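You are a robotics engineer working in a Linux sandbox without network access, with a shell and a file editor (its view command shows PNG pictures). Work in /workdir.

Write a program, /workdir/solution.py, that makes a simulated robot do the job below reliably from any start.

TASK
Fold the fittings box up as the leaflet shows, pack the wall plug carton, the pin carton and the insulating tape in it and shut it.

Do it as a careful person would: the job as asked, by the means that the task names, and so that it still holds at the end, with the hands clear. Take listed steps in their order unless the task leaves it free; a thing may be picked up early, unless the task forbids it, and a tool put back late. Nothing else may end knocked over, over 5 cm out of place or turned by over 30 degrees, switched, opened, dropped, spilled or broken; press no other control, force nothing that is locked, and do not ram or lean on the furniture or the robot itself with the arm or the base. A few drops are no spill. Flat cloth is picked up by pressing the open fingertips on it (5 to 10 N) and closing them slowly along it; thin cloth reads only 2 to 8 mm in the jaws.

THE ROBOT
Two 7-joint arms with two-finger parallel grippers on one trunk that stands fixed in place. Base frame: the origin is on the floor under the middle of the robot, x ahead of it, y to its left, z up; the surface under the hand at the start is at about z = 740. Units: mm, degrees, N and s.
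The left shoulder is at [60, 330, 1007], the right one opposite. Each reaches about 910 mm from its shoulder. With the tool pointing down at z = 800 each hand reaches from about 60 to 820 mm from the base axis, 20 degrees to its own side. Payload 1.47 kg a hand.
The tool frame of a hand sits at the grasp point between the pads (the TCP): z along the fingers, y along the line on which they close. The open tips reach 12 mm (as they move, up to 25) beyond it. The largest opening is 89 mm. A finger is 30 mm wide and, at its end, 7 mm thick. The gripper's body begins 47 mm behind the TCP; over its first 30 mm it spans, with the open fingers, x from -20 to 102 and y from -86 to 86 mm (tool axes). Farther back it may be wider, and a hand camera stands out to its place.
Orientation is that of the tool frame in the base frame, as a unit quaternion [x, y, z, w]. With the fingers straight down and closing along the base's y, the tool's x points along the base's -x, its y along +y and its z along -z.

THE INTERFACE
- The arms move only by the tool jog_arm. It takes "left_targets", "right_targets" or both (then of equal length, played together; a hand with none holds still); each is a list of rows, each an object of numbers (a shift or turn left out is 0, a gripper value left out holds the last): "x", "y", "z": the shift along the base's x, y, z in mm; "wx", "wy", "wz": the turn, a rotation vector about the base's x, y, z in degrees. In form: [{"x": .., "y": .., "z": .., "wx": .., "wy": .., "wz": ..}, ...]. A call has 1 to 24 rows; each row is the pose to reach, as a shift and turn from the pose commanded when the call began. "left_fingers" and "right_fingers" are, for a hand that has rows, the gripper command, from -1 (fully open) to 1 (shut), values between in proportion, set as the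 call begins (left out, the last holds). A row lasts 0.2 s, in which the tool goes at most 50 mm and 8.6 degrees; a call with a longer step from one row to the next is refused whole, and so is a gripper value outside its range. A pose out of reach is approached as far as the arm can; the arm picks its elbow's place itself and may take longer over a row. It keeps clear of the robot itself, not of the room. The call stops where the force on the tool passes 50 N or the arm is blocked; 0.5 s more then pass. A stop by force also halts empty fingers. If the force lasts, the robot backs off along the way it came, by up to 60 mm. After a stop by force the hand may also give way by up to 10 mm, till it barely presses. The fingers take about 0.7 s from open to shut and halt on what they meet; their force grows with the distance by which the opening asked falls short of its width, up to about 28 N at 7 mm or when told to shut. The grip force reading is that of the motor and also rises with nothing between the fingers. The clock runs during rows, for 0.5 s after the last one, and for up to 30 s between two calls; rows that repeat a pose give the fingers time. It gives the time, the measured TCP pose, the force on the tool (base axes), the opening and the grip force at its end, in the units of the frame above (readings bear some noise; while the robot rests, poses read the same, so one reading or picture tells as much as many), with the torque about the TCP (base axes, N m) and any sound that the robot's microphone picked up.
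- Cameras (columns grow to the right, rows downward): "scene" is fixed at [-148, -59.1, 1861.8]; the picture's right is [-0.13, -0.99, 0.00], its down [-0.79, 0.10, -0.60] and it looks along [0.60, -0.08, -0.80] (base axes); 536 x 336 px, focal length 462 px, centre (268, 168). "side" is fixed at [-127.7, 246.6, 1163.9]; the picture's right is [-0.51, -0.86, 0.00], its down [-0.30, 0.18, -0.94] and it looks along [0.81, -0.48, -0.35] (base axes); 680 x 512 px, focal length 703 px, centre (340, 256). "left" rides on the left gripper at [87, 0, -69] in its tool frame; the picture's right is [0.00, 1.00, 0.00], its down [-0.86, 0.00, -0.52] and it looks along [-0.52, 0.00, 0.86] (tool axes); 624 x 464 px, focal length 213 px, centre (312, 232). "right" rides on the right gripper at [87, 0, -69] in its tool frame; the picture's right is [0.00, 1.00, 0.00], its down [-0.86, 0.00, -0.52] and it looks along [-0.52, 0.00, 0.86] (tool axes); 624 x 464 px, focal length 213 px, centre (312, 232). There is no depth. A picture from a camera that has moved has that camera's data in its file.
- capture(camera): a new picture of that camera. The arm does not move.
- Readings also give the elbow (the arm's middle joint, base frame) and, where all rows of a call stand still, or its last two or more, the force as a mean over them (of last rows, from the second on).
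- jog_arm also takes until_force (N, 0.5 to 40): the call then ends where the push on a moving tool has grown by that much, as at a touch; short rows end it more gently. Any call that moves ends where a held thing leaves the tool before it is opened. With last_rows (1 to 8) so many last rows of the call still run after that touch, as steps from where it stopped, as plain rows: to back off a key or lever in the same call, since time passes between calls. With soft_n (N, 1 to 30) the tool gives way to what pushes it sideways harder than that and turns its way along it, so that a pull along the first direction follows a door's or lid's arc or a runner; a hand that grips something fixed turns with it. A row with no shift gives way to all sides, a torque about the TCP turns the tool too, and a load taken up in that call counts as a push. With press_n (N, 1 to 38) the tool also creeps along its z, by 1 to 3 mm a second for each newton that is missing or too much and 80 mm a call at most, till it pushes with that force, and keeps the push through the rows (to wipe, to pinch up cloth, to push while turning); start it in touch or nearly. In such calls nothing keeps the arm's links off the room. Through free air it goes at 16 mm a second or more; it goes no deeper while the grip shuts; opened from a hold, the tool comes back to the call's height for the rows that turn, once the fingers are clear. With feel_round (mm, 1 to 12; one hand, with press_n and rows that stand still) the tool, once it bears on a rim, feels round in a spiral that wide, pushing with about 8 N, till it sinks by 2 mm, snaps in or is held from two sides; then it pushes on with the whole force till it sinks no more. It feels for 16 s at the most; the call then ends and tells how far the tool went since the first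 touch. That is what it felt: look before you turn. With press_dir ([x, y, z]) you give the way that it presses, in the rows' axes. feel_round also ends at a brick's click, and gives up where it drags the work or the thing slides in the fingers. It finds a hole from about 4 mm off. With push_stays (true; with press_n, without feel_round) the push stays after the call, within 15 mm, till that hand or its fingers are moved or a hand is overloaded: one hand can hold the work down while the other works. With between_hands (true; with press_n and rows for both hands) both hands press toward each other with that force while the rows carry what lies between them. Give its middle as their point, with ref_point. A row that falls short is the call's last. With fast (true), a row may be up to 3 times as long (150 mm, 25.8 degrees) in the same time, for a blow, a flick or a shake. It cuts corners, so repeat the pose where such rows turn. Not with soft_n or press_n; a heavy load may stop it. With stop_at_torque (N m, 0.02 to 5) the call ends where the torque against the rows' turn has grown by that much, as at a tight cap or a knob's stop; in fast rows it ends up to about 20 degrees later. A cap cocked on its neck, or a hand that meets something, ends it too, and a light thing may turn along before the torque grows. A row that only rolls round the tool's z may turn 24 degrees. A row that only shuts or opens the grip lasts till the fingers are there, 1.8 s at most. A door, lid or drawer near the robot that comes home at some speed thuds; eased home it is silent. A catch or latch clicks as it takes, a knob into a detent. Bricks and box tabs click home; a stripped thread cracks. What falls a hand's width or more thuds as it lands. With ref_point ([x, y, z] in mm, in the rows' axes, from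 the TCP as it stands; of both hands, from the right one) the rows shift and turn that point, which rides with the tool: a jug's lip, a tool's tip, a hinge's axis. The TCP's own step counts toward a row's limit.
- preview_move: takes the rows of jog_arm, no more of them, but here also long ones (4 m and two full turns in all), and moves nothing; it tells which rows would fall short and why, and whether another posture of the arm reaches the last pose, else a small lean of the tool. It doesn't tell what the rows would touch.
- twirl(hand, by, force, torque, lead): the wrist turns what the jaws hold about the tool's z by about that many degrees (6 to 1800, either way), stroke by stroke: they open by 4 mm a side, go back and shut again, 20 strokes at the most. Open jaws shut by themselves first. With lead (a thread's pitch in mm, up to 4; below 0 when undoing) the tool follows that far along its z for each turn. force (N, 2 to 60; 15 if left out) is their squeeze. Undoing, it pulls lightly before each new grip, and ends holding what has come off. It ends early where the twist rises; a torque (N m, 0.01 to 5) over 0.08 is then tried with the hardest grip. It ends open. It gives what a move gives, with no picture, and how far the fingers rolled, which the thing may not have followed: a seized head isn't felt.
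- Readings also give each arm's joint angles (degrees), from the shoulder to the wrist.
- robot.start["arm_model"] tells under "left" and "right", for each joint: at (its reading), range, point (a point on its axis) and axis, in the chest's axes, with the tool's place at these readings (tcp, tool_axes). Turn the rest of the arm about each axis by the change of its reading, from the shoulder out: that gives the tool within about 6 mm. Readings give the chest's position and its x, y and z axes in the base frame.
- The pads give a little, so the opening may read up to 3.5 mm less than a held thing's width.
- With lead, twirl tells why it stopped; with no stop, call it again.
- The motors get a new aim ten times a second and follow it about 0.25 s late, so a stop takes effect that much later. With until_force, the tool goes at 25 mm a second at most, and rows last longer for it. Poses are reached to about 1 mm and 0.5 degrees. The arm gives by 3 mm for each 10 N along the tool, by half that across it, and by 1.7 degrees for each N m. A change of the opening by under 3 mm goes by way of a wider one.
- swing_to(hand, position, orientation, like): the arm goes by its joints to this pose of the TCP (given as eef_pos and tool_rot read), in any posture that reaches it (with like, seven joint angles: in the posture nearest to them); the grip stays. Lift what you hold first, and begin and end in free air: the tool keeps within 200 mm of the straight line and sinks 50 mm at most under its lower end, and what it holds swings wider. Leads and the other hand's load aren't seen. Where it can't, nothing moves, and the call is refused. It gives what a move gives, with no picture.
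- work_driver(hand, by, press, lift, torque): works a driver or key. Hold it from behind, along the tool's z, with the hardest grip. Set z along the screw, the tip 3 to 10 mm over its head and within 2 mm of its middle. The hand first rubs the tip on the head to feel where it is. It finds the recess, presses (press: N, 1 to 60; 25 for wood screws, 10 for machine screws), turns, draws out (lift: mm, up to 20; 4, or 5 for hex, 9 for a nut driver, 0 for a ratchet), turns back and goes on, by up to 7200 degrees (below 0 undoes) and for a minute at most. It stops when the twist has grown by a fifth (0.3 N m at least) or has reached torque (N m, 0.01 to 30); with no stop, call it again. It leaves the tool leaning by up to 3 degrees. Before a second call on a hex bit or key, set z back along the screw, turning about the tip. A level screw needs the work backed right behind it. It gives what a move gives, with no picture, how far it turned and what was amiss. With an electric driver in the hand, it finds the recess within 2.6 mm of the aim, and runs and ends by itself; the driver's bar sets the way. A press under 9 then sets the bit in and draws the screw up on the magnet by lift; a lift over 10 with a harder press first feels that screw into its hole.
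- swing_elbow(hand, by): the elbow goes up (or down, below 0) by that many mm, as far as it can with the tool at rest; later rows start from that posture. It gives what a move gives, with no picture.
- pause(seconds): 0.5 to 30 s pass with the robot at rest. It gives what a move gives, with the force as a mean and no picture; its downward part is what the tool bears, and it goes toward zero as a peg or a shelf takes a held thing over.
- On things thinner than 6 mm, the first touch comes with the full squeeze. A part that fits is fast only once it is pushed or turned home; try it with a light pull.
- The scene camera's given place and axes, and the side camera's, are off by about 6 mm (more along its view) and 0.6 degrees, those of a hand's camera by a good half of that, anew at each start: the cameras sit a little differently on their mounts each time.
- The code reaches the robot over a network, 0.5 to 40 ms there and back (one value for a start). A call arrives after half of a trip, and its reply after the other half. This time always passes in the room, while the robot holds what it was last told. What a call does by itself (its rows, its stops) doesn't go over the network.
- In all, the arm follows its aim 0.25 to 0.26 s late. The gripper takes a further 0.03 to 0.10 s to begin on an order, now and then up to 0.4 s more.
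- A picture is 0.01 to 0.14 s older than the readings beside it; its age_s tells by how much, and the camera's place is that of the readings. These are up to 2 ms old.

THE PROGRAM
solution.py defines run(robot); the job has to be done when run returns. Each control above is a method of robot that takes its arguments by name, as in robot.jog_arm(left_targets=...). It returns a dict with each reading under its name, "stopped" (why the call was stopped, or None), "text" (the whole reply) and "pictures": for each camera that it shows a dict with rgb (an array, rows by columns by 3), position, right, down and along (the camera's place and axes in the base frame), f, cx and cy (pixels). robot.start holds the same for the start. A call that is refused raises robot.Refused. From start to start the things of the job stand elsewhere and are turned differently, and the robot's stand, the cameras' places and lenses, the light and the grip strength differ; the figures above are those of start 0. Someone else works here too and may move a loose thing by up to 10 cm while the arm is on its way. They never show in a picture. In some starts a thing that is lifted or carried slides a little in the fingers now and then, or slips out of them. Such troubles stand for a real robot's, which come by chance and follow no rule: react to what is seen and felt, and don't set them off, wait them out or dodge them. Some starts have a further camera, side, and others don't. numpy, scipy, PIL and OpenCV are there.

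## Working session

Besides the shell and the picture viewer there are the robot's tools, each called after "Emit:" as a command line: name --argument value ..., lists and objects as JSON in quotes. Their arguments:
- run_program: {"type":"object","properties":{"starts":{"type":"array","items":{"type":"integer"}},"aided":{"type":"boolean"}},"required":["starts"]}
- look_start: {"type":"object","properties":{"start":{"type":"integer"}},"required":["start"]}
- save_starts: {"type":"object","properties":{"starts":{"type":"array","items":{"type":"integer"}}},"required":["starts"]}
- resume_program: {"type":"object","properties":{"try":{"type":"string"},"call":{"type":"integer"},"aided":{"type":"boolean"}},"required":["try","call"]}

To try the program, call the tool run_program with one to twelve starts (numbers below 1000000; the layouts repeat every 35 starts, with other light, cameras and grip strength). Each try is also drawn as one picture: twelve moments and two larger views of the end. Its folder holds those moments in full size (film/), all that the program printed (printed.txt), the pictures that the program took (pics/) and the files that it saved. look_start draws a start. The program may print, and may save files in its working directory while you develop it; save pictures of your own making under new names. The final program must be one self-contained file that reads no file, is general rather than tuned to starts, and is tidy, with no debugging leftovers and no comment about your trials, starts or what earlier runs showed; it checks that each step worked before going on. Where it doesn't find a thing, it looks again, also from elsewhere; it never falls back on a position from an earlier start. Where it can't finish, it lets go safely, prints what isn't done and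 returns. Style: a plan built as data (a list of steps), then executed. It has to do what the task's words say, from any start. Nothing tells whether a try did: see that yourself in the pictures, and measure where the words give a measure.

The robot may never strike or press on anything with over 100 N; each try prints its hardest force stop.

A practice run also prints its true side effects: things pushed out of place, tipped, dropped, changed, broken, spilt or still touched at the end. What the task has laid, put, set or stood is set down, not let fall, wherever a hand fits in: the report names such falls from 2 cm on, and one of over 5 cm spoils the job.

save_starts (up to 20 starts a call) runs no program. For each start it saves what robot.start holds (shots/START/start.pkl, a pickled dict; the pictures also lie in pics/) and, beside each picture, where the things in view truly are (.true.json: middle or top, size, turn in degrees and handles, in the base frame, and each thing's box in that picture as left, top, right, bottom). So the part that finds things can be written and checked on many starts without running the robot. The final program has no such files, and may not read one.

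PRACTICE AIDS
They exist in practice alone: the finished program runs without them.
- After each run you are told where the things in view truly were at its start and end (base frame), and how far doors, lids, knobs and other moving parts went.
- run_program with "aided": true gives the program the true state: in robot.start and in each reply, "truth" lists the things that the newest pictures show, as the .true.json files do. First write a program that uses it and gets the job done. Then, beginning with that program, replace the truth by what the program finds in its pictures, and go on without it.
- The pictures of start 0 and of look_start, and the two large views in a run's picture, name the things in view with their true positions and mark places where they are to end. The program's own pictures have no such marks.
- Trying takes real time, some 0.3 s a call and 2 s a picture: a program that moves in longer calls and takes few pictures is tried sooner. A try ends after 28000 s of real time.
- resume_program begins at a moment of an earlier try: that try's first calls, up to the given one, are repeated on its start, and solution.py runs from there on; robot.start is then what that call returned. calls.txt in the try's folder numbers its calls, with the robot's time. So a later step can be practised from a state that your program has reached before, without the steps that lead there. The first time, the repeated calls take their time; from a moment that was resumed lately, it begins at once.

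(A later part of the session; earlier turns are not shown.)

```bash
cd /workdir/w && cat p1.py p2.py
```

```text
import itertools
import math

import cv2
import numpy as np
from scipy.optimize import least_squares
from scipy.spatial.transform import Rotation

X, Y, Z = np.eye(3)
HANDS = ('left', 'right')
OTHER = {'left': 'right', 'right': 'left'}
SIDE = {'left': -1, 'right': 1}
TIP = 24.3          # the shut fingertips' reach beyond the TCP
WIDE = 88.8         # the largest opening
TOP = 740.0         # the table top's height


class Failed(Exception):
    """A step did not work."""


# ---------------------------------------------------------------- poses

def vec(*values):
    return np.array(values, float)


def unit(v):
    return np.asarray(v, float) / np.linalg.norm(v)


def cos_sin(degrees):
    return math.cos(math.radians(degrees)), math.sin(math.radians(degrees))


def rot(axis, degrees):
    return cv2.Rodrigues(unit(axis) * math.radians(degrees))[0]


def aim(fingers, camera):
    """The tool's axes from the way the fingers point and the side its camera is on."""
    z = unit(fingers)
    x = unit(camera - z * (camera @ z))
    return np.column_stack([x, np.cross(z, x), z])


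def lean(toward, tilt, camera):
    """Fingers down, the camera at one bearing, the wrist then tilted toward another."""
    c, s = cos_sin(toward)
    return rot((-s, c, 0), tilt) @ aim(-Z, vec(*cos_sin(camera), 0))


class Pose:
    """A place and a turn. `a * b` chains poses, `a(points)` maps points, `a + d` shifts."""

    def __init__(self, p=(0, 0, 0), R=None):
        self.p = np.array(p, float)
        self.R = np.eye(3) if R is None else R

    def __mul__(self, other):
        return Pose(self.p + self.R @ other.p, self.R @ other.R)

    def __call__(self, *point):
        return self.p + np.asarray(point[0] if len(point) == 1 else point, float) @ self.R.T

    def __add__(self, shift):
        return Pose(self.p + shift, self.R)

    def inv(self):
        return Pose(-self.R.T @ self.p, self.R.T)

    @property
    def yaw(self):
        return math.degrees(math.atan2(self.R[1, 0], self.R[0, 0]))


def flat(x, y, yaw, z=0.0):
    return Pose((x, y, z), rot(Z, yaw))


def about(point, axis, degrees):
    R = rot(axis, degrees)
    return Pose(point - R @ np.asarray(point, float), R)


def reach_of(width):
    return np.interp(width, (0, WIDE / 2, WIDE), (TIP, TIP - 1.3, 12))


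def tip(point, R, width=0.0, finger=0):
    """The TCP pose that puts the fingertips' middle (or that of the +y or -y finger) at a point."""
    return Pose(point - reach_of(width) * R[:, 2] - finger * width / 2 * R[:, 1], R)


def sided(pose, side):
    """A pose meant for the box's left side, mirrored if it is wanted on the right."""
    if side == 'left':
        return pose
    M = np.diag([-1.0, 1, 1])
    return Pose(M @ pose.p, M @ pose.R @ np.diag([1.0, -1, 1]))


def turn_between(a, b):
    return Rotation.from_matrix(b.R @ a.R.T).as_rotvec()


def gap(a, b):
    return np.linalg.norm(a.p - b.p), math.degrees(np.linalg.norm(turn_between(a, b)))


def mix(a, b, t):
    return Pose(a.p + (b.p - a.p) * t, Rotation.from_rotvec(turn_between(a, b) * t).as_matrix() @ a.R)


def steps_between(a, b, step, turn):
    far, angle = gap(a, b)
    return max(1, math.ceil(max(far / step, angle / turn) - 1e-6))


def wrapped(degrees):
    return (degrees + 180) % 360 - 180


def grid(*axes):
    return np.stack(np.meshgrid(*axes, indexing='ij'), -1)


def box_distance(points, low, high):
    return np.linalg.norm(np.maximum(np.maximum(low - points, points - high), 0), axis=-1)


# ---------------------------------------------------------------- arms

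class Arm:
    """One arm's kinematics, for many postures (rows of joint angles) at a time."""

    HAND = np.array([(0, 0, -247, 55), (0, 0, -190, 45), (0, 0, -140, 48), (0, -24, -105, 32), (0, 24, -105, 32),
                     (0, -24, -75, 30), (0, 24, -75, 30), (93, 0, -84, 28), (0, 0, 0, 20)], float)
    RADII = np.r_[[55] * 4, [48] * 4, 70, HAND[:, 3]]
    LINKS = 11          # so many of the balls belong to the arm and wrist, the rest to the hand

    def __init__(self, model, chest):
        self.zero, self.limits = np.radians(model['at']), np.radians(model['range'])
        self.points, self.axes = chest(model['point']), np.array([chest.R @ unit(a) for a in model['axis']])
        self.tool = chest * Pose(model['tcp'], np.array(model['tool_axes']).T)
        self.shoulder = self.points[1]
        self.cross = [np.cross(np.eye(3), a) for a in self.axes]

    def chain(self, q):
        R, t = np.tile(np.eye(3), (len(q), 1, 1)), np.zeros((len(q), 3))
        points, axes = [], []
        for i, K in enumerate(self.cross):
            points.append(R @ self.points[i] + t)
            axes.append(R @ self.axes[i])
            d = (q[:, i] - self.zero[i])[:, None, None]
            R = R @ (np.eye(3) + np.sin(d) * K + (1 - np.cos(d)) * (K @ K))
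            t = points[-1] - R @ self.points[i]
        return R @ self.tool.p + t, R @ self.tool.R, np.stack(points, 1), np.stack(axes, 1)

    def follow(self, q, goal, rounds=4, stride=0.25):
        """The least joint motion toward a pose, as the robot makes it, and the miss in mm."""
        for k in range(rounds + 1):
            p, R, points, axes = self.chain(q)
            miss = np.c_[(goal.p - p) / 200, Rotation.from_matrix(goal.R @ R.transpose(0, 2, 1)).as_rotvec()]
            if k == rounds:
                return q, 200 * np.linalg.norm(miss, axis=1)
            Jt = np.concatenate([np.cross(axes, p[:, None] - points) / 200, axes], 2)
            dq = (Jt @ np.linalg.solve(Jt.transpose(0, 2, 1) @ Jt + 0.001 * np.eye(6), miss[..., None]))[..., 0]
            q = q + dq * np.minimum(1, stride / (np.abs(dq).max(1, keepdims=True) + 1e-9))

    def postures(self, pose):
        """A spread of postures that reach a pose."""
        d = pose(0, 0, -247) - self.shoulder
        bearing = math.degrees(math.atan2(d[1], d[0])) * self.axes[0, 2]
        seeds = [(bearing - 0.8 * swing, lift, swing, 115, fore, bend, roll) for swing in range(-100, 101, 25)
                 for lift in (-25, 35) for fore, bend in ((0, 70), (90, 50), (-90, 50), (0, -50)) for roll in (-90, 90)]
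        q, miss = self.follow(np.radians(seeds), pose, 30, 0.4)
        q = (q + math.pi) % math.tau - math.pi
        q = q[(miss < 1) & (self.leeway(q) > 4)]
        return q[np.unique(np.round(q / 0.25), axis=0, return_index=True)[1]]

    @staticmethod
    def fingers(width):
        """Balls (middle and radius, in the tool's axes) round the fingers and their links."""
        y, z = width / 2, reach_of(width)
        knuckle, bend = vec(y + 9, z - 46), vec(*(np.interp(width, (0, WIDE), r) for r in ((48, 82), (-36, -68))))
        balls = [(x, y + 5, z - back, 11) for x in (-8, 8) for back in (7, 20, 33)]
        balls += [(x, *(knuckle + (bend - knuckle) * t), 13) for x in (-7, 7) for t in (0, 0.25, 0.5, 0.75, 1)]
        return np.vstack([balls, balls * vec(1, -1, 1, 1)])

    def leeway(self, q):
        return np.degrees(np.minimum(q - self.limits[:, 0], self.limits[:, 1] - q)).min(1)

    def balls(self, q):
        """The middles of the balls that stand for the arm and the hand."""
        p, R, points, axes = self.chain(q)
        shoulder, elbow, wrist = points[:, 1], points[:, 3], points[:, 5]
        along = axes[:, 4] * np.sign(np.sum(axes[:, 4] * (wrist - elbow), 1, keepdims=True))
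        links = [shoulder + (elbow - shoulder) * t for t in (0, 0.33, 0.66, 1)] + [wrist - along * d for d in (270, 200, 135, 70, 0)]
        return np.concatenate([np.stack(links, 1), p[:, None] + self.HAND[:, :3] @ R.transpose(0, 2, 1)], 1)


class Rig:
    """The robot's two arms: moves by absolute poses, and postures chosen for the work ahead."""

    def __init__(self, robot):
        self.robot, self.last = robot, robot.start
        chest = Pose(robot.start['chest position'], np.array(robot.start['chest axes']).T)
        self.arm = {h: Arm(robot.start['arm_model'][h], chest) for h in HANDS}
        self.aimed = {h: self.at(h) for h in HANDS}
        self.solids = {}        # name: (pose, low corner, high corner) of what the arms must clear
        self.card = {}          # the same for the box, which they may pass more closely
        self.clicks = 0

    def call(self, control, **arguments):
        reply = getattr(self.robot, control)(**arguments)
        if 'time' in reply:
            self.last = reply
            self.clicks += 'click' in reply['text']
        return reply

    def at(self, hand):
        return Pose(self.last[hand + '_eef_pos'], Rotation.from_quat(self.last[hand + '_tool_rot']).as_matrix())

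    def joints(self, hand):
        return np.radians([self.last[hand + '_joint angles']])

    def force(self, hand):
        return np.array(self.last.get(hand + '_mean force', self.last[hand + '_ft_force']))

    def width(self, hand):
        return self.last[hand + '_gripper_width']

    def picture(self, camera):
        return self.call('capture', camera=camera)['pictures'][camera]

    def bulk(self):
        """Balls (middle and radius) round all of both arms, fingers included."""
        balls = []
        for hand, arm in self.arm.items():
            fingers = arm.fingers(self.width(hand))
            balls += [np.c_[arm.balls(self.joints(hand))[0], arm.RADII + 6][:-1], np.c_[self.at(hand)(fingers[:, :3]), fingers[:, 3]]]
        return np.vstack(balls)

    def wait(self, seconds):
        self.call('pause', seconds=seconds)

    def move(self, ways, widths=None, step=40.0, turn=8.0, **options):
        """Takes the hands through their poses together. Returns why it was stopped, if it was."""
        ways = {h: [way] if isinstance(way, Pose) else list(way) for h, way in ways.items()}
        goals = [{h: way[min(i, len(way) - 1)] for h, way in ways.items()} for i in range(max(map(len, ways.values())))]
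        options.update({h + '_fingers': float(np.clip(1 - 2 * w / WIDE, -1, 1)) for h, w in (widths or {}).items()})
        for _ in range(40):
            rows, before = [], self.aimed
            for goal in goals:
                n = max(steps_between(before[h], goal[h], step, turn) for h in ways)
                rows += [{h: mix(before[h], goal[h], k / n) for h in ways} for k in range(1, n + 1)]
                before = goal
            rows, goals = rows[:24], rows[24:]
            for h in ways:
                shifts = (np.r_[row[h].p - self.aimed[h].p, np.degrees(turn_between(self.aimed[h], row[h]))] for row in rows)
                options[h + '_targets'] = [dict(zip(('x', 'y', 'z', 'wx', 'wy', 'wz'), map(float, s))) for s in shifts]
            stopped = self.call('jog_arm', **options)['stopped']
            if stopped:
                self.wait(0.5)
                self.aimed.update({h: self.at(h) for h in ways})
                if 'left the tool' not in stopped:
                    return stopped
                off = [sum(far + 3 * angle for far, angle in (gap(self.aimed[h], row[h]) for h in ways)) for row in rows]
                goals = rows[min(int(np.argmin(off)) + 1, len(rows) - 1):] + goals
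                continue
            self.aimed.update(rows[-1])
            for h in ways:
                far, angle = gap(self.at(h), self.aimed[h])
                if max(far, angle) > 5 + np.linalg.norm(self.force(h)):
                    self.aimed[h] = self.at(h)
                    return f'the {h} arm fell short by {far:.0f} mm and {angle:.0f} degrees'
            if not goals:
                return None
        return 'stopped again and again'

    def both(self, ways, widths=None, **options):
        stopped = self.move(ways, widths, **options)
        if stopped:
            raise Failed(stopped)

    def go(self, hand, way, width=None, **options):
        self.both({hand: way}, None if width is None else {hand: width}, **options)

    def grip(self, hand, width):
        self.go(hand, self.aimed[hand], width)

    def let_go(self, hand, width):
        self.move({hand: self.aimed[hand]}, {hand: width})
        self.aimed[hand] = self.at(hand)

    def crowding(self, hand, q, whole=False):
        """A penalty for each posture whose links (or hand too) come near the room or the other arm."""
        arm, other = self.arm[hand], self.arm[OTHER[hand]]
        n = None if whole else arm.LINKS
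        balls, radii = arm.balls(q)[:, :n], arm.RADII[:n]
        theirs = other.balls(self.joints(OTHER[hand]))[0]
        room = (np.linalg.norm(balls[:, :, None] - theirs, axis=3) - other.RADII).min(2)
        for solids, allowance in ((self.solids, 0), (self.card, 15)):
            for pose, low, high in solids.values():
                room = np.minimum(room, box_distance(pose.inv()(balls), low, high) + allowance)
        room[:, 7:] = np.minimum(room[:, 7:], box_distance(balls[:, 7:] - arm.shoulder, vec(-50, -50, -300), vec(50, 50, 50)))
        return np.maximum(0, 50 - (room - radii).min(1)) ** 2 / 25

    def rate(self, hand, q, way):
        """How badly each posture would fare along a way."""
        arm = self.arm[hand]
        worst = np.zeros((4, len(q)))
        askew = 12 * np.abs(q[:, 1] * np.sin(q[:, 2])) + 8 * (np.abs(q[:, 2]) > 2) + 20 * np.maximum(0, -0.6 - q[:, 1] * np.cos(q[:, 2]))
        for a, b in zip(way, way[1:] + way[-1:]):
            n = steps_between(a, b, 48, 8)
            far, angle = gap(a, b)
            for k in range(1, n + 1):
                before, (q, miss) = q, arm.follow(q, mix(a, b, k / n), 3)
                speed = np.degrees(np.abs(q - before)).max(1) * 8 / max(angle / n, far / n / 6, 2)
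                worst = np.maximum(worst, [30 * np.maximum(0, miss - 1.5), np.maximum(0, 22 - arm.leeway(q)) ** 2 / 8,
                                           np.maximum(0, speed - 14) ** 2 / 15, self.crowding(hand, q)])
        return worst.sum(0) + askew

    def ease(self, hand, way):
        """How badly the best posture would fare along a way."""
        q = self.arm[hand].postures(way[0])
        return min(self.rate(hand, q, way).min(), 500) if len(q) else 500

    def best_posture(self, hand, way):
        """The posture in which to begin a way, and its penalty, the swing into it included."""
        arm, now = self.arm[hand], self.joints(hand)
        q = np.vstack([arm.postures(way[0]), arm.follow(now, way[0], 20)[0]])
        floor = min(self.at(hand).p[2], way[0].p[2]) - 25
        swing = np.zeros(len(q))
        for t in np.linspace(0.1, 0.9, 9):
            between = now + (q - now) * t
            p = arm.chain(between)[0]
            astray = np.linalg.norm(p - mix(self.at(hand), way[0], t).p, axis=1)
            swing = np.maximum(swing, self.crowding(hand, between, True) + np.maximum(0, floor - p[:, 2]) + np.maximum(0, astray - 130))
        cost = self.rate(hand, q, way) + swing + 2 * np.abs(q - now).max(1)
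        return q[np.argsort(cost)], np.sort(cost)

    def enter(self, hand, way):
        """Swings the arm through free air to the first pose of a way, in a posture that suits all of it."""
        postures, costs = self.best_posture(hand, way)
        for q, cost in zip(postures[:6], costs):
            if cost > costs[0] + 40 or cost > 250:
                break
            try:
                stopped = self.call('swing_to', hand=hand, position=way[0].p.tolist(), like=np.degrees(q).tolist(),
                                    orientation=Rotation.from_matrix(way[0].R).as_quat().tolist())['stopped']
            except self.robot.Refused:
                continue
            self.aimed[hand] = self.at(hand) if stopped else way[0]
            if stopped:
                raise Failed(stopped)
            return
        raise Failed(f'the {hand} arm finds no way to its work')
```

```bash
cd /workdir/w && cat p3.py
```

```text
# ---------------------------------------------------------------- the box and the things

def mirrored(half):
    return half + [(-u, v) for u, v in half[::-1]]


def blank_panels():
    """Each panel's parent, a point of its crease, the crease's direction and the outline.

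    The box's axes are u along its length (to its right), v toward the lid and z up.
    """
    panels = {
        'floor': (None, None, None, mirrored([(80.9, -48.6), (80.9, 48.3)])),
        'front': ('floor', (0, -48.6), -X, mirrored([(78.4, -48.6), (78.4, -100), (10, -100), (7, -93), (1, -90)])),
        'back': ('floor', (0, 48.3), X, mirrored([(78.4, 48.3), (78.4, 100.5)])),
        'lid': ('back', (0, 100.5), X, mirrored([(72.5, 100.5), (72.5, 194.9)])),
        'tuck': ('lid', (0, 194.9), X, mirrored([(68, 194.9), (67.5, 222), (65, 231.5), (58.5, 238.5), (49, 241)])),
    }
    for side, sign in SIDE.items():
        for name, parent, outline in (
                ('front ear', 'front', [(78.4, -51), (118, -51), (122, -56), (122, -83), (101, -98), (78.4, -98.5)]),
                ('back ear', 'back', [(78.4, 51), (118, 51), (122, 56), (122, 83), (101, 98), (78.4, 98.5)]),
                ('outer', 'floor', [(80.9, -49), (132.8, -49), (132.8, 49), (80.9, 49)]),
                ('ridge', side + ' outer', [(132.8, -46.5), (137.7, -46.5), (137.7, 46.5), (132.8, 46.5)]),
                ('inner', side + ' ridge', [(137.7, -46.5), (187, -43.5), (187, 43.5), (137.7, 46.5)]),
                ('wing', 'lid', [(72.5, 103), (85, 107), (97, 116), (108, 129), (116, 145), (116, 177), (72.5, 193)])):
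            panels[f'{side} {name}'] = (parent, (sign * outline[0][0], 0), -sign * Y, [(sign * u, v) for u, v in outline])
    return panels


def rim_of(outline):
    """Points all round an outline, and the outward direction at each."""
    corners = np.c_[outline, np.ones(len(outline))]
    rim = []
    for a, b in zip(corners, np.roll(corners, -1, 0)):
        out, count = unit(np.cross(b - a, Z)), math.ceil(np.linalg.norm(b - a) / 6)
        rim += [(a + (b - a) * (k + 0.5) / count, out * np.sign(out @ (a - corners.mean(0)))) for k in range(count)]
    return np.array(rim).transpose(1, 0, 2)


PANELS = blank_panels()
RIMS = {name: rim_of(panel[3]) for name, panel in PANELS.items()}
CREASES = list(PANELS)[1:]


class Box:
    """Where the box stands, and the angle of each crease."""

    def __init__(self, pose, folds=None):
        self.pose, self.folds = pose, dict.fromkeys(CREASES, 0.0) | (folds or {})

    def rims(self):
        """Each panel's rim points and outward directions, in the box's axes."""
        poses = {}
        for name, (parent, point, axis, _) in PANELS.items():
            poses[name] = poses[parent] * about(vec(*point, 1), axis, self.folds[name]) if parent else Pose()
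        return [(poses[name](points), out @ poses[name].R.T) for name, (points, out) in RIMS.items()]


def shifted(pose, x, y, yaw):
    return flat(pose.p[0] + x, pose.p[1] + y, pose.yaw + yaw, pose.p[2])


class Thing:
    """Something to pack: a carton, or a roll if it is as long as it is wide."""

    def __init__(self, size, colour, slot):
        self.size, self.colour, self.slot = size, colour, vec(*slot)
        self.round = size[0] == size[1]
        outline = [cos_sin(a) for a in range(0, 360, 15)] if self.round else itertools.product((-1, 1), repeat=2)
        self.corners = np.array([(x / 2, y / 2, z) for x, y in outline for z in (0, 1)]) * size
        self.radius = np.linalg.norm(self.corners[0, :2])


THINGS = {
    'wall plug carton': Thing((70, 44, 18), lambda red, blue: (blue - red > 0.28) & (blue > 0.15), (-29, 0, 2)),
    'pin carton': Thing((60, 36, 17), lambda red, blue: blue + 1.6 * red < -0.32, (31, 0, 2)),
    'insulating tape': Thing((52, 52, 17), lambda red, blue: (red > 0.3) & (red + 1.6 * blue > 0.2), (-22, 0, 20)),
}


# ---------------------------------------------------------------- seeing

def sample(image, pixels):
    """An image's values at some pixels; nan outside it."""
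    flat_pixels = pixels.reshape(-1, pixels.shape[-2], 2).astype(np.float32)
    values = cv2.remap(image.astype(np.float32), flat_pixels, None, cv2.INTER_LINEAR, borderValue=math.nan)
    return values.reshape(pixels.shape[:-1])


def steepest(profiles, spacing):
    """Where each profile falls most, from its middle, and by how much; near falls count for more."""
    fall = profiles[:, :-4] - profiles[:, 4:]
    at = (np.arange(fall.shape[1]) - (fall.shape[1] - 1) / 2) * spacing
    best = np.nan_to_num(fall * (1 - 0.4 * np.abs(at) / at[-1])).argmax(1)
    near = np.abs(at - at[best, None]) <= 3 * spacing
    height = np.nan_to_num(fall[np.arange(len(fall)), best])
    weight = np.clip(np.nan_to_num(fall) - 0.5 * height[:, None], 0, None) * near + 1e-9
    return weight @ at / weight.sum(1), np.where(np.isnan(np.where(near, fall, 0)).any(1), 0, height)


class View:
    """A hand camera's picture as colours relative to the table's; nan where an arm is in the way."""

    def __init__(self, hand, picture, bulk, offsets, tints):
        self.hand, self.offsets, self.f = hand, offsets, picture['f']
        self.mount = Pose(picture['position'], np.column_stack([picture[k] for k in ('right', 'down', 'along')]))
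        self.centre = vec(picture['cx'], picture['cy']) - 0.5
        light = np.log(cv2.GaussianBlur(np.ascontiguousarray(picture['rgb']), (0, 0), 0.8).astype(np.float32) + 4)
        colours = np.dstack([light[..., 0] - light[..., 1], light[..., 2] - light[..., 1], light[..., 1]])
        hidden = self.covered(bulk, *colours.shape[:2])
        if hand not in tints:
            tints[hand] = self.table_tint(colours[~hidden][::7])
        colours[hidden] = np.nan
        self.red, self.blue, self.light = (colours - tints[hand]).transpose(2, 0, 1)
        self.warmth = self.red - self.blue + 0.15 * np.clip(self.light, -0.8, 0.3)
        self.bare = np.where(hidden, np.nan, (np.abs(self.warmth) < 0.085) & (self.light > -0.8))
        plain = np.clip((0.3 - np.abs(self.red + self.blue)) / 0.1, 0, 1) * np.clip((self.light + 1.6) / 0.4, 0, 1)
        self.card = np.clip(self.warmth / 0.45, 0, 1) * plain
        self.evidence = np.nan_to_num(np.where(self.warmth > 0.33, plain, -1.0 * (self.warmth > -0.2)))[::2, ::2]

    def covered(self, bulk, height, width):
        pixels = grid(np.arange(1.5, height, 4), np.arange(1.5, width, 4))[..., ::-1]
        rays = np.dstack([(pixels - self.centre) / self.f, np.ones(pixels.shape[:2])])
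        middles = self.mount.inv()(bulk[:, :3])
        clear = np.sum(middles ** 2, 1) - bulk[:, 3] ** 2
        hit = (rays / np.linalg.norm(rays, axis=2, keepdims=True) @ middles[clear > 0].T > np.sqrt(clear[clear > 0])).any(2)
        hit |= rays[..., 1] > 0.68
        return cv2.resize(hit.astype(np.uint8), (width, height), interpolation=cv2.INTER_NEAREST) > 0

    @staticmethod
    def table_tint(colours):
        """The table is the least red of the large, lit surfaces."""
        lit = colours[(colours[:, 2] > np.median(colours[:, 2]) - 0.5) & (colours[:, 1] - colours[:, 0] < 0.6)]
        tint = np.median(lit[lit[:, 0] < np.percentile(lit[:, 0], 10)], 0)
        for _ in range(4):
            tint = np.median(lit[np.linalg.norm(lit[:, :2] - tint[:2], axis=1) < 0.07], 0)
        return tint

    def camera(self):
        offset = self.offsets[self.hand]
        return self.mount * Pose(offset[:3], cv2.Rodrigues(np.radians(offset[3:]))[0])

    def project(self, points):
        """Pixels and depths; what lies behind the camera lands outside the picture."""
        local = self.camera().inv()(points)
        depth = local[..., 2:]
        return np.where(depth > 12, self.centre + self.f * local[..., :2] / np.maximum(depth, 12), -9999), depth[..., 0]

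    def at_height(self, pixel, z):
        camera = self.camera()
        ray = camera.R @ np.r_[(pixel - self.centre) / self.f, 1]
        return camera.p + ray * (z - camera.p[2]) / min(ray[2], -1e-3)

    def silhouette(self, pose, rims, scale=1.0):
        mask = np.zeros([math.ceil(n * scale) for n in self.card.shape], np.uint8)
        pixels, depth = self.project(pose(np.vstack([points for points, _ in rims])))
        cuts = np.cumsum([len(points) for points, _ in rims])[:-1]
        for outline, ahead in zip(np.split(np.int32(pixels * scale * 8), cuts), np.split(depth > 12, cuts)):
            if ahead.sum() > 2:
                cv2.fillPoly(mask, [outline[ahead]], 1, shift=3)
        return mask

    def support(self, pose, rims):
        """How much card, less how much else, shows where the box would be."""
        return float(self.evidence[self.silhouette(pose, rims, 0.5) > 0].sum())

    def edges(self, box, reach):
        """For the rim points on the box's outline: their numbers, normals, the edges seen and how surely."""
        rims = box.rims()
        points, out = (np.vstack(part) for part in zip(*rims))
        pixels, depth = self.project(box.pose(points))
        along = self.project(box.pose(points + np.vstack([np.roll(p, -1, 0) - np.roll(p, 1, 0) for p, _ in rims]) / 50))[0] - pixels
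        normals = along[:, ::-1] * (1, -1) / (np.linalg.norm(along, axis=1, keepdims=True) + 1e-9)
        outward = np.sum(normals * (self.project(box.pose(points + out))[0] - pixels), 1, keepdims=True)
        normals *= np.sign(outward)
        across = sample(self.silhouette(box.pose, rims), pixels[:, None] + normals[:, None] * vec(-2.5, 2.5, 5)[:, None])
        index = np.flatnonzero((across[:, 0] > 0.5) & (across[:, 1:].sum(1) < 0.5) & (np.abs(outward[:, 0]) * depth > 0.15 * self.f))
        index = index[~np.isnan(sample(self.card, pixels[None])[0, index])]
        if len(index) == 0:
            return index, normals[index], pixels[index], depth[index]
        profiles = sample(self.card, pixels[index, None] + normals[index, None] * np.arange(-reach - 2, reach + 2.1, 0.75)[:, None])
        shift, fall = steepest(profiles, 0.75)
        sureness = np.clip((fall - 0.2) / 0.3, 0, 1) / np.hypot(0.6, 0.8 * self.f / depth[index])
        return index, normals[index], pixels[index] + normals[index] * shift[:, None], sureness

    def thing(self, thing, z, where):
        """The pose of a thing whose foot is at height z, and how well it is seen; `where` vets places."""
        mask = cv2.morphologyEx(np.uint8(thing.colour(self.red, self.blue) & (self.light > -1.7)), cv2.MORPH_CLOSE, np.ones((5, 5)))
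        blind = cv2.dilate(np.uint8(np.isnan(self.light)), np.ones((5, 5)), borderValue=1)
        ways = np.array([cos_sin(a) for a in range(0, 360, 10)]).T
        found = []
        for contour in cv2.findContours(mask, cv2.RETR_EXTERNAL, cv2.CHAIN_APPROX_NONE)[0]:
            hull = cv2.convexHull(contour)[:, 0]
            middle = self.at_height(hull.mean(0), z + thing.size[2] / 2)
            scale = self.project(middle)[1] / self.f
            if cv2.contourArea(hull) * scale ** 2 < 0.2 * thing.size[0] * thing.size[1] or not where(middle):
                continue
            extremes = hull[(hull @ ways).argmax(0)]
            free = blind[extremes[:, 1], extremes[:, 0]] == 0
            if free.mean() < 0.6:
                continue

            def misfit(x):
                corners = self.project(flat(*x, z)(thing.corners))[0]
                return ((corners @ ways).max(0) - (hull @ ways).max(0))[free] * scale

            fit = min((least_squares(misfit, [*middle[:2], yaw], loss='soft_l1', max_nfev=15) for yaw in (10, 55, 100, 145)),
                      key=lambda fit: fit.cost)
            error = np.abs(fit.fun).mean()
            if error < 2 + scale:
                found.append((error + 2 * scale + 8 * (1 - free.mean()), flat(*fit.x, z)))
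        return min(found, key=lambda pair: pair[0], default=(math.inf, None))


class Eyes:
    """Finds the box, the things and the table in the hand cameras' pictures."""

    def __init__(self, rig):
        self.rig, self.tints = rig, {}
        self.offsets = {hand: np.zeros(6) for hand in HANDS}    # each camera's true place on its mount

    def view(self, hand, picture=None):
        return View(hand, picture or self.rig.picture(hand), self.rig.bulk(), self.offsets, self.tints)

    def fit(self, views, box, spread, calibrate=False, fixed=False):
        """Fits the box's outline to the edges seen. Returns the box and the share of its outline found."""
        hands = sorted({view.hand for view in views}) if calibrate else []
        prior = np.r_[0, 0, 0, list(box.folds.values()), np.zeros(6 * len(hands))]
        slack = np.r_[[0.1] * 3 if fixed else (20, 20, 8), [spread.get(name, spread['others']) for name in CREASES], [3, 3, 5, 0.4, 0.4, 0.4] * len(hands)]

        def model(x):
            self.offsets.update(zip(hands, x[3 + len(CREASES):].reshape(-1, 6)))
            return Box(shifted(box.pose, *x[:3]), dict(zip(CREASES, x[3:])))

        def misses(x):
            guess = model(x)
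            points = guess.pose(np.vstack([points for points, _ in guess.rims()]))
            return np.concatenate([np.sum((view.project(points[index])[0] - seen) * normals, 1) * sureness
                                   for view, (index, normals, seen, sureness) in zip(views, edges)])

        x = prior.astype(float)
        for reach in (12, 12, 9, 6, 4.5, 3, 3):
            edges = [view.edges(model(x), reach) for view in views]
            miss = misses(x)
            J = np.column_stack([(misses(x + step) - miss) / 0.01 for step in 0.01 * np.eye(len(x))])
            change = np.zeros(len(x))
            for _ in range(6):
                weight = 0.25 / (1 + ((miss + J @ change) * 3 / reach) ** 2)
                change = -np.linalg.solve(J.T * weight @ J + np.diag(slack ** -2), J.T * weight @ miss + (x - prior) / slack ** 2)
            x = x + change
        good = (np.abs(misses(x)) < 1.5) & (np.concatenate([e[3] for e in edges]) > 0)
        return model(x), good.sum() / max(len(good), 40)

    @staticmethod
    def search(views, box, span, turns):
        """The pose near the box's own in which it would cover most of the card that is seen."""
        rims = box.rims()

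        def support(pose):
            return sum(view.support(pose, rims) for view in views)

        shifts = np.arange(-span, span + 1, 30)
        starts = sorted((shifted(box.pose, *move) for move in itertools.product(shifts, shifts, turns)), key=support)[-4:]
        for step in (20, 20, 12, 12, 7, 4):
            moves = list(itertools.product((0, -step, step), (0, -step, step), (0, -step / 2, step / 2)))
            starts = [max((shifted(pose, *move) for move in moves), key=support) for pose in starts]
        return Box(max(starts, key=support), box.folds)

    @staticmethod
    def crease(views, box, name, angles):
        """Which of some angles of a crease suits the pictures best; the first wins a tie."""
        supports = [sum(view.support(box.pose, Box(box.pose, box.folds | {name: angle}).rims()) for view in views) for angle in angles]
        return angles[int(np.argmax(supports - 25 * (np.arange(len(angles)) > 0)))]

    @staticmethod
    def from_above(views, points, layer):
        """The mean over the views of one of their layers, at points of the table's plane."""
        values = []
        for view in views:
            pixels, depth = view.project(points)
            values.append(np.where(depth < 900, sample(layer(view), pixels), np.nan))
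        return np.nansum(values, 0) / np.maximum(np.isfinite(values).sum(0), 1)

    def blank(self, views):
        """The flat blank, wherever it lies in the pictures, or None."""
        points = grid(np.arange(200, 1000, 8.0), np.arange(-700, 700, 8.0), [TOP])[:, :, 0]
        card = self.from_above(views, points, lambda view: 0 * view.card + (view.card > 0.8) * (view.light > -0.7))
        bare = self.from_above(views, points, lambda view: view.bare)
        middle = points[np.unravel_index((cv2.blur(card, (25, 25)) * (cv2.blur(bare, (61, 61)) > 0.1)).argmax(), card.shape)]
        guess = self.search(views, Box(flat(*middle[:2], 0, TOP)), 60, range(0, 360, 20))
        box, found = self.fit(views, guess, {'others': 0.5})
        return box if found > 0.35 else None

    def table(self, views, blank):
        """A frame on the table's edge that the blank faces, at its left end: t along it, d away from it."""
        points = blank(grid(np.arange(-800, 800, 5.0), np.arange(-500, 700, 5.0), [0])[:, :, 0])
        bare = cv2.morphologyEx(np.uint8(self.from_above(views, points, lambda view: view.bare) > 0.45), cv2.MORPH_OPEN, np.ones((5, 5)))
        points = points[bare > 0]

        def sharpest_rise(frame, axis):
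            counts, at = np.histogram(frame.inv()(points)[:, axis], np.arange(-800, 30, 5.0))
            rise = np.convolve(counts, [1] * 4 + [-1] * 4, 'valid')
            return rise.max(), at[rise.argmax() + 4]

        frame = max((shifted(blank, 0, 0, turn) for turn in range(-50, 51)), key=lambda frame: sharpest_rise(frame, 1)[0] + sharpest_rise(frame, 0)[0])
        frame = frame * flat(sharpest_rise(frame, 0)[1], sharpest_rise(frame, 1)[1], 0)
        over = [view for view in views if frame.inv()(view.mount.p)[1] > 0] or views
        t = np.arange(30, 800, 8.0)
        for reach in (20, 10):
            points = frame(grid(t, np.arange(-reach, reach + 0.1, 1.5), [0])[:, :, 0])
            marks = []
            for view in over:
                pixels, depth = view.project(points)
                d, fall = steepest(sample(np.clip(view.warmth, 0, 0.2), pixels), 1.5)
                marks.append(np.c_[t, d, fall * 3000 / np.maximum(depth[:, 0], 250) * (fall > 0.04) * (depth[:, 0] < 600)])
            along, d, weight = np.vstack(marks).T
            offset, slope = least_squares(lambda x: (x[0] + x[1] * along / 1000 - d) * weight, [0, 0], loss='cauchy').x
            frame = frame * flat(0, offset, math.degrees(slope / 1000))
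        return frame

    def stand(self, views, table):
        """Where the leaflet's foot begins: t of its left end and d of its front."""
        points = grid(np.arange(0, 700, 5.0), np.arange(150, 600, 5.0), [0])[:, :, 0]
        white = self.from_above(views, table(points), lambda view: np.where(
            np.isnan(view.light), np.nan, (np.abs(view.warmth - 0.2) < 0.11) & (view.light > -0.25)))
        white = cv2.morphologyEx(np.uint8(white > 0.55), cv2.MORPH_OPEN, np.ones((5, 2)))
        rows = np.flatnonzero(white.sum(0) > 20)
        if len(rows) == 0:
            return None
        return points[np.flatnonzero(white[:, rows[0]:rows[0] + 5].sum(1) > 1)[0], rows[0], :2]

    @staticmethod
    def thing(views, thing, z, where):
        return min((view.thing(thing, z, where) for view in views), key=lambda pair: pair[0])[1]
```

```bash
cd /workdir/w && sed -n 1,380p p4.py
```

```text
# ---------------------------------------------------------------- hand ways, in the box's axes, for its left side

FRONT_CREASE, BACK_CREASE = vec(0, -48.6, 1), vec(0, 48.3, 1)
LID_CREASE, TUCK_CREASE = vec(0, 52, 53), vec(0, 56, 147.3)
FLOOR_GRIP = tip((40, -33, 1), aim(Y, X))
FRONT_GRIP = tip((45, -75, 1), aim(rot(Z, 15) @ Y, X))
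EARS_GRIP = tip((-77.5, 9, 16), lean(-90, 38, -90))
WALL_GRIP = tip((-78.5, 0, 22), lean(0, 0, -90))
LID_GRIP = tip((-25, 56, 125), lean(0, 0, 180))
UPRIGHT = lean(0, 0, -90)


def poke(u, v, z, tilt, yaw=0, width=0, finger=0):
    """The fingertips at a point, coming from the left with the camera to the front."""
    return tip((u, v, z), rot(Z, yaw) @ lean(180, tilt, -90), width, finger)


def raised(pose, height):
    return Pose((*pose.p[:2], max(height, pose.p[2])), pose.R)


def front_way(start, end):
    """Raises the front wall while the box goes from one place to another (base axes)."""
    return [mix(start, end, t) * about(FRONT_CREASE, X, -90 * t) * FRONT_GRIP for t in np.linspace(0, 1, 11)]


def edge_ways(edge):
    """Folds the back wall against the table's edge (base axes): the way there, the last push, the way back."""
    def held(pitch, d, z):
        return edge * Pose((0, d, z), rot(X, -pitch)) * Pose(-BACK_CREASE) * FLOOR_GRIP

    def sunk(pitch, angle, off=0):
        c, s = cos_sin(angle)
        return held(pitch, -43 * c - s - off, c - 43 * s)

    there = [held(5, 55, 2), held(20, 30, 1), held(45, -10, 1), held(60, -40, 1)] + [sunk(60, a) for a in (20, 40, 60, 76)]
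    back = [sunk(pitch, 82, 4 + (60 - pitch) / 5) for pitch in (45, 30, 15, 0)] + [held(0, -25, 13), held(0, 68, 13), held(0, 68, 1)]
    return there, [sunk(60, a) for a in (82, 86, 90, 94, 98)], back


def ear_ways(back):
    """Pushes an ear round, far past square: the way there and the way out."""
    sign = -1 if back else 1

    def behind(angle, off=0):
        c, s = cos_sin(angle)
        radius = np.interp(angle, (20, 60, 120, 145), (30, 21, 21, 30))
        tilt, yaw, crease = (55, np.interp(angle, (0, 70, 140), (-15, 0, 10)), vec(-78.4, 52.5, 16)) if back else (45, 0, vec(-78.4, -48.5, 13))
        touch = crease + radius * vec(-c, sign * s, 0) + (1 + off) * vec(-s, -sign * c, 0)
        return poke(*touch + rot(Z, yaw) @ vec(-4, sign * np.clip(angle - 90, -15, 15), 0), tilt, yaw)

    there = [behind(0, 10) + vec(-45, 0, 15), behind(0, 10)] + [behind(a) for a in (20, 40, 60, 75, 90, 105, 120, 135, 150, 172 if back else 165)]
    return there, [behind(a, 3) for a in (145, 120, 105, 90)] + [behind(90) + vec(-70, 0, 15)]


def ears_pitched(angle):
    """Pitching the pinched ears toward each other draws the back wall upright."""
    return about(vec(-78, -7, 26), X, -angle) * EARS_GRIP + vec(0, 0, -4)


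def under_flap(u, z, tilt, width=0):
    return poke(u, 0, z, tilt, 0, width, -1)


def outside_wall(u, z, tilt, width):
    return poke(u, 0, z, tilt, 0, width, 1)


def behind_wing(angle, off=0):
    c, s = cos_sin(angle)
    touch = vec(-72.5, 55, 108) + np.interp(angle, (120, 160), (28, 33)) * vec(-c, -s, 0) + (1 + off) * vec(-s, c, 0)
    R = rot(Z, np.interp(angle, (0, 60, 150), (-15, 0, 15))) @ lean(180, 60, 0)
    return tip(touch + vec(-5 * s, -7 * np.clip((angle - 90) / 20, -1, 1), 0), R)


def tuck_bent(angle):
    return about(TUCK_CREASE, X, angle) * tip((-12, 56, 165), lean(0, 40, 0))


def over_lid(radius, angle, pitch, finger):
    """One of two parted fingertips on an arc about the lid's crease."""
    c, s = cos_sin(angle)
    return tip(LID_CREASE + radius * vec(0, -s, c), lean(-90, pitch, 0), 36, finger)


SIDE_VIEW = poke(-190, 20, 110, 50)
NUDGE = [poke(*point, 58, -20) for point in ((-150, 90, 30), (-74, 90, 24), (-66, 70, 26), (-66, 63, 26), (-66, 63, 26), (-66, 66, 26),
                                             (-66, 70, 26), (-66, 74, 26), (-74, 90, 24), (-160, 90, 30))]
EARS_WAY = [SIDE_VIEW] + [pose for back in (True, False) for way in ear_ways(back) for pose in way[::3]]
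PINCH_WAY = [EARS_GRIP + 80 * Z, EARS_GRIP, ears_pitched(38)]
ROLL_WAY = [under_flap(-215, 110, 52), under_flap(-215, 12, 52), under_flap(-128, 66, 45), outside_wall(-84, 33, 45, 40), outside_wall(-83, 14, 0, 40)]
WING_IN = [behind_wing(0, 18) + vec(-70, 0, 30), behind_wing(0, 18)] + [behind_wing(a) for a in (10, 30, 50, 70, 90, 110, 130, 150, 164)]
WING_OUT = [behind_wing(a, 4) for a in (150, 125, 100, 85)] + [behind_wing(85) + vec(-70, -10, 40), behind_wing(85) + vec(-110, -10, 130)]
BACKSTOP = [poke(0, 66, 36, 64, -24) + shift for shift in (vec(-190, 10, 90), vec(-130, 30, 20), vec(0, 12, 0), 0)]
TUCK_WAY = [tuck_bent(a) for a in (0, 15, 30, 50, 70, 88, 105)]
SWING_LID = [over_lid(85, a, np.interp(a, (25, 80), (0, 25)), 1) for a in (12, 18, 25, 33, 40, 48, 55, 63, 70, 78, 86)]
PUSH_LID = [over_lid(*row, -1) for row in ((57, 73, 18), (59, 78, 10), (61, 83, 2), (62, 87, -4), (62, 91, -8))]


def for_side(way, side):
    return [sided(pose, side) for pose in way]


FOLDING = [(hand, for_side(way, hand)) for way in (ROLL_WAY, EARS_WAY) for hand in HANDS] + [
    ('left', PINCH_WAY), ('left', NUDGE[:4]), ('right', front_way(Pose(), Pose())[-1:])]
CLOSING = [('left', BACKSTOP), ('right', [sided(LID_GRIP, 'right')] + TUCK_WAY[::3]), ('left', [LID_GRIP + 90 * Z, LID_GRIP])] + [
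    (hand, for_side(WING_IN[::3], hand)) for hand in HANDS] + [('right', SWING_LID[::5] + PUSH_LID[-1:])] + [
    (hand, [Pose((0, 0, z), UPRIGHT) for z in (150, 30)]) for hand in HANDS]

# Rectangles (low and high corner) that must be free of things while the box is flat, being folded, and a tray.
BLANK_AREA = [((-188, -50), (188, 50)), ((-122, -100), (122, 195)), ((-70, 195), (70, 241))]
FOLDING_AREA = [((-318, -48), (318, 48)), ((-250, -92), (250, 145)), ((-122, -155), (122, 0))]
TRAY_AREA = [((-150, -80), (150, 110))]


# ---------------------------------------------------------------- the job

class Job:
    """What is known of the box, the table and the things, and the steps that work on them."""

    def __init__(self, robot):
        self.rig = Rig(robot)
        self.eyes = Eyes(self.rig)
        self.rig.solids['trunk'] = (Pose(), vec(-150, -430, 0), vec(160, 430, 745))
        self.box = self.table = self.edge = self.folding = self.closing = None
        self.things = {}        # name: pose of each thing that lies on the table
        self.views = []         # the latest pictures of the box

    # ---- looking

    def on_box(self, way, side='left'):
        return self.box.pose * sided(way, side) if isinstance(way, Pose) else [self.on_box(pose, side) for pose in way]

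    def nearer(self, point):
        return min(HANDS, key=lambda hand: np.linalg.norm(point - self.rig.arm[hand].shoulder))

    def lookout(self, hand, point, bearing=0, distance=280, tilt=0):
        """A pose from which a hand's camera sees a point; far points are seen with a lean."""
        x, y = (point - self.rig.arm[hand].shoulder)[:2]
        outward = math.degrees(math.atan2(y, x))
        R = lean(outward + 180, max(tilt, np.interp(math.hypot(x, y), (450, 900), (0, 45))), outward + bearing)
        return Pose(point - distance * R[:, 2], R)

    def look_from(self, hand, pose):
        self.rig.enter(hand, [pose])
        self.rig.grip(hand, 0)
        return self.eyes.view(hand)

    def rest(self, *hands):
        for hand in hands:
            home = Pose((390, -410 * SIDE[hand], TOP + 290), lean(0, 0, 0))
            if gap(self.rig.aimed[hand], home)[0] > 20:
                self.rig.enter(hand, [home])

    def see(self, hands=HANDS, **spread):
        """Finds the box anew. Creases that are named may be that far from what is expected; returns all angles."""
        spread = {name.replace('_', ' '): value for name, value in spread.items()}
        spread.setdefault('others', 4)
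        for _ in range(2):
            self.rig.wait(0.5)
            self.views = [self.eyes.view(hand) for hand in hands]
            fits = [self.eyes.fit(self.views, self.box, spread)]
            if fits[0][1] < 0.6:
                fits.append(self.eyes.fit(self.views, self.eyes.search(self.views, self.box, 120, (-25, 0, 25)), spread))
            box, found = max(fits, key=lambda fit: fit[1])
            if found > 0.3:
                self.settle(box.pose)
                return box.folds
        raise Failed('the box is not to be seen')

    def settle(self, pose):
        """Notes where the box stands, for the arms to keep clear of it."""
        self.box.pose = pose
        if self.box.folds['back']:
            self.rig.card['tray'] = (pose, vec(-80, -50, 0), vec(80, 50, 54))
            self.rig.card['lid'] = (pose, vec(-100, 48, 0), vec(100, 75, 54 if self.box.folds['lid'] > 45 else 193))

    def on_table(self, point, margin=0):
        t, d = self.table.inv()(point)[:2]
        return t > margin and margin < d < self.rig.solids['wall'][1][1] - margin and t < 1000

    def in_box(self, point):
        return box_distance(self.box.pose.inv()(point)[:2], vec(-70, -42), vec(70, 42)) == 0

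    def find(self, name):
        """Looks for a thing where it was last seen, then over the box and all along the table."""
        spots = [self.things[name].p] if name in self.things else []
        for spot in spots + [self.box.pose.p] + [self.table(t, d, 0) for t, d in ((100, 280), (550, 230), (100, 80), (330, 250), (750, 200))]:
            hand = self.nearer(spot)
            self.rest(OTHER[hand])
            pose = self.eyes.thing([self.look_from(hand, self.lookout(hand, spot, distance=300))], THINGS[name], TOP, self.on_table)
            if pose:
                self.things[name] = pose
                return
        raise Failed(f'the {name} is not to be found')

    def note_room(self, views):
        self.table = self.eyes.table(views, self.box.pose)
        leaflet = self.eyes.stand(views, self.table)
        left, front = vec(0, 400) if leaflet is None else leaflet - 10
        self.rig.solids.update(table=(self.table, vec(0, 0, -TOP), vec(1500, 800, -20)),
                               leaflet=(self.table * Pose((left, front, 0), rot(X, -27)), vec(0, 0, 0), vec(1100, 100, 300)),
                               wall=(self.table, vec(-1500, front + 195, -TOP), vec(2500, front + 300, 2000)))

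    def survey(self):
        """Finds the blank, the table and the things, and from several views how the cameras sit."""
        views = [self.eyes.view(hand, self.rig.robot.start['pictures'][hand]) for hand in HANDS]
        self.box = self.eyes.blank(views)
        if self.box:
            self.note_room(views)
        self.rest('left')
        for attempt in range(3):
            for hand in ('right', 'left'):
                spot = self.box.pose(0, 40, 0) if self.box else vec(550, -250 * SIDE[hand], TOP)
                views += [self.look_from(hand, self.lookout(hand, spot, *how)) for how in ((-65, 310), (65, 240))]
                self.rest(hand)
            self.box = self.eyes.blank(views[-2:]) or self.eyes.blank(views[-4:])
            if self.box:
                self.box, found = self.eyes.fit(views[-4:] if attempt else views, self.box, {'others': 0.3}, calibrate=True)
                if min(self.eyes.fit([view], self.box, {'others': 0.3}, fixed=True)[1] for view in views[-4:]) > 0.5:
                    break
        else:
            raise Failed('the blank is not to be found')
        self.box = Box(self.box.pose)
        self.note_room(views)
        for name, thing in THINGS.items():
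            pose = self.eyes.thing(views, thing, TOP, self.on_table)
            if pose:
                self.things[name] = pose
            else:
                self.find(name)
        self.rest(*HANDS)

    # ---- choosing places

    def easiest(self, options, ways):
        """Of some (penalty, place) options, the place where the arms get through their ways best."""
        best, choice = math.inf, None
        for cost, place in sorted(options, key=lambda option: option[0])[:300]:
            for hand, way in ways(place):
                if cost >= best:
                    break
                cost += self.rig.ease(hand, way)
            if cost < best:
                best, choice = cost, place
        return choice

    def choose_places(self):
        """Where to fold the back wall, where the side walls, and where to pack and shut the box."""
        front = self.table.inv()(self.rig.solids['leaflet'][0].p)[1]
        places = []
        for x, y, yaw in itertools.product(range(390, 661, 30), range(-240, 331, 30), range(-130, -19, 10)):
            place = flat(x, y, yaw, TOP)
            t, d = self.table.inv()(place([(u, v, 0) for u in (-80, 80) for v in (-50, 55)]))[:, :2].T
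            if t.min() > 20 and t.max() < 480 and d.min() > -5 and d.max() < front - 130:
                places.append(place)

        def away_from(wanted):
            return [(far / 8 + angle / 3, place) for place in places for far, angle in [gap(place, wanted)]]

        self.folding = self.easiest(away_from(flat(510, -90, -85, TOP)), lambda place: (
            (hand, [place * pose for pose in way]) for hand, way in FOLDING))
        self.closing = self.easiest(away_from(self.folding), lambda place: (
            (hand, [place * pose for pose in way]) for hand, way in CLOSING))
        edges = [self.table * flat(t, 0, 0) for t in range(220, 461, 20)]
        self.edge = self.easiest([(gap(edge, self.box.pose)[0] / 8, edge) for edge in edges], lambda edge: [
            ('right', self.floor_way(edge * flat(0, 18, 0), edge))])

    def floor_way(self, blank, edge):
        """All that the right hand does from coming up to the blank until it holds the front wall upright."""
        there, _, back = edge_ways(edge)
        before = blank * (FLOOR_GRIP + vec(0, -85, 0))
        return [before + 100 * Z, before, blank * FLOOR_GRIP] + there[1::2] + back[1::2] + front_way(edge * flat(0, 20, 0), self.folding)[::2]

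    # ---- moving things

    def room_for(self, pose, width, name):
        """The least gap between a hand and what stands on the table, one thing aside."""
        balls = np.vstack([Arm.fingers(width), Arm.HAND[:-1]])
        solids = [solid for key, solid in self.rig.solids.items() if key != 'table'] + list(self.rig.card.values())
        solids += [(place, THINGS[key].corners.min(0), THINGS[key].corners.max(0)) for key, place in self.things.items() if key != name]
        return min((box_distance(frame.inv()(pose(balls[:, :3])), low, high) - balls[:, 3]).min() for frame, low, high in solids)

    def grasps(self, name, place, upright):
        """Ways to take a thing, best first: penalty, hand, the hand's pose on the thing, and the width gripped."""
        thing, found = THINGS[name], []
        bearings = range(0, 360, 30) if thing.round else (0, 180) if upright else (0, 90, 180, 270)
        leans = [(0, 0)] if upright else [(tilt, skew) for tilt in (0, 25, 42, 55) for skew in (0, -15, 15, -30, 30)]
        for hand, bearing, (tilt, skew) in itertools.product(HANDS, bearings, leans):
            width = thing.size[1] if bearing % 180 == 0 else thing.size[0]
            grasp = flat(0, 0, bearing + skew) * tip((-tilt / 7, 0, 6 + 10 * cos_sin(tilt)[1]), lean(180, tilt, 0), width)
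            stretch = np.linalg.norm((place * grasp)(0, 0, -247) - self.rig.arm[hand].shoulder)
            if stretch < 640:
                squeeze = max(0, 6 - self.room_for(place * grasp, min(width + 24, WIDE), name))
                found.append((tilt / 4 + 1.5 * abs(skew) + (width - thing.size[1]) / 3 + max(0, stretch - 600) / 2 + 12 * squeeze, hand, grasp, width))
        return sorted(found, key=lambda option: option[0])

    def hover(self, pose):
        return pose * Pose((0, 0, -60)) + 50 * Z

    def carry(self, name, hand, grasp, width, route, play):
        """Takes a thing along a route of its own poses and sets it down at the last. Says whether it got there."""
        rig, thing = self.rig, THINGS[name]
        take = self.things[name] * grasp
        way = [place * grasp for place in route()]
        rig.enter(hand, [self.hover(take) + 110 * Z, take] + way)
        rig.go(hand, self.hover(take), min(width + 24, WIDE))
        rig.wait(0.5)
        seen = self.eyes.thing([self.eyes.view(hand)], thing, TOP, self.on_table)
        if seen:
            turn = 0 if thing.round else wrapped(2 * (seen.yaw - self.things[name].yaw)) / 2
            seen = flat(*seen.p[:2], self.things[name].yaw + turn, TOP)
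        if not seen or gap(seen, self.things[name])[0] > 25 or abs(turn) > 25:
            rig.go(hand, self.hover(take) + 110 * Z)
            if seen:
                self.things[name] = seen
            else:
                self.find(name)
            return False
        self.things[name], take = seen, seen * grasp
        rig.go(hand, take + 35 * Z)
        landed = rig.move({hand: take}, step=8, until_force=8)
        if not landed:
            rig.grip(hand, 0)
        if not landed and rig.width(hand) > width - 6:
            way = [place * grasp for place in route()]
            rig.go(hand, [raised(take, way[0].p[2])] + way[:-1], step=30)
        if landed or rig.width(hand) < width - 6:
            rig.let_go(hand, rig.width(hand))
            rig.go(hand, raised(rig.aimed[hand], TOP + 240))
            self.find(name)
            return False
        rig.move({hand: way[-1] + -8 * Z}, step=8, until_force=3)
        rig.let_go(hand, min(rig.width(hand) + play, WIDE))
        rig.go(hand, way[-1] + 70 * Z, step=25)
        self.things[name] = way[-1] * grasp.inv()
        return True

    def in_the_way(self, point, radius, areas):
        return any(box_distance(frame.inv()(point)[:2], vec(*low), vec(*high)) < radius for frame, area in areas for low, high in area)

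    def park(self, name, areas):
        """Moves a thing to the nearest free spot outside some areas where an upright hand reaches it."""
        rig, thing = self.rig, THINGS[name]
        for _ in range(5):
            start, options = self.things[name], []
            spots = [self.table(t, d, 0) for t in range(40, 641, 20) for d in range(40, 561, 20)]
            spots = [spot for spot in spots if self.on_table(spot, thing.radius) and not self.in_the_way(spot, thing.radius + 8, areas)
                     and all(np.linalg.norm(spot - place.p) > 100 for key, place in self.things.items() if key != name)]
            for cost, hand, grasp, width in self.grasps(name, start, False)[:8]:
                shoulder = rig.arm[hand].shoulder
                near = [spot for spot in spots if 250 < np.linalg.norm((spot - shoulder)[:2]) < 670]
                for spot, turn in itertools.product(sorted(near, key=lambda spot: np.linalg.norm(spot - start.p)), (0, -45, 45)):
                    swung = math.degrees(np.angle(complex(*(spot - shoulder)[:2]) / complex(*(start.p - shoulder)[:2])))
                    end = flat(*spot[:2], start.yaw + swung + turn, TOP)
                    route = [mix(start, end, t) + 35 * Z for t in (0.2, 0.4, 0.6, 0.8, 1)] + [end]
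                    if (self.room_for(end * grasp, width + 24, name) > 10 and min(self.room_for(place * grasp, width, name) for place in route) > 10
                            and min([option[0] for option in self.grasps(name, end, True)], default=99) < 10):
                        cost += rig.ease(hand, [self.hover(start * grasp), start * grasp, end * grasp]) + gap(start, end)[0] / 20
                        options.append((cost, hand, grasp, width, route))
                        break
            if not options:
                raise Failed(f'there is no room to put the {name} aside')
            _, hand, grasp, width, route = min(options, key=lambda option: option[0])
            self.rest(OTHER[hand])
            if self.carry(name, hand, grasp, width, lambda: route, 20):
                rig.go(hand, self.hover(route[-1] * grasp) + 110 * Z)
                return
        raise Failed(f'the {name} could not be put aside')

    def make_room(self):
        """Puts aside the things that lie on the blank or where it and the hands will go."""
        goal = self.edge * flat(0, 18, 0)
        areas = [(mix(self.box.pose, goal, t), BLANK_AREA) for t in (0, 0.33, 0.66, 1)]
        areas += [(mix(goal, self.folding, t), BLANK_AREA[:2]) for t in (0.33, 0.66)] + [(self.folding, FOLDING_AREA), (self.closing, TRAY_AREA)]
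        for name, thing in THINGS.items():
            if self.in_the_way(self.things[name].p, thing.radius, areas):
                self.park(name, areas)
```

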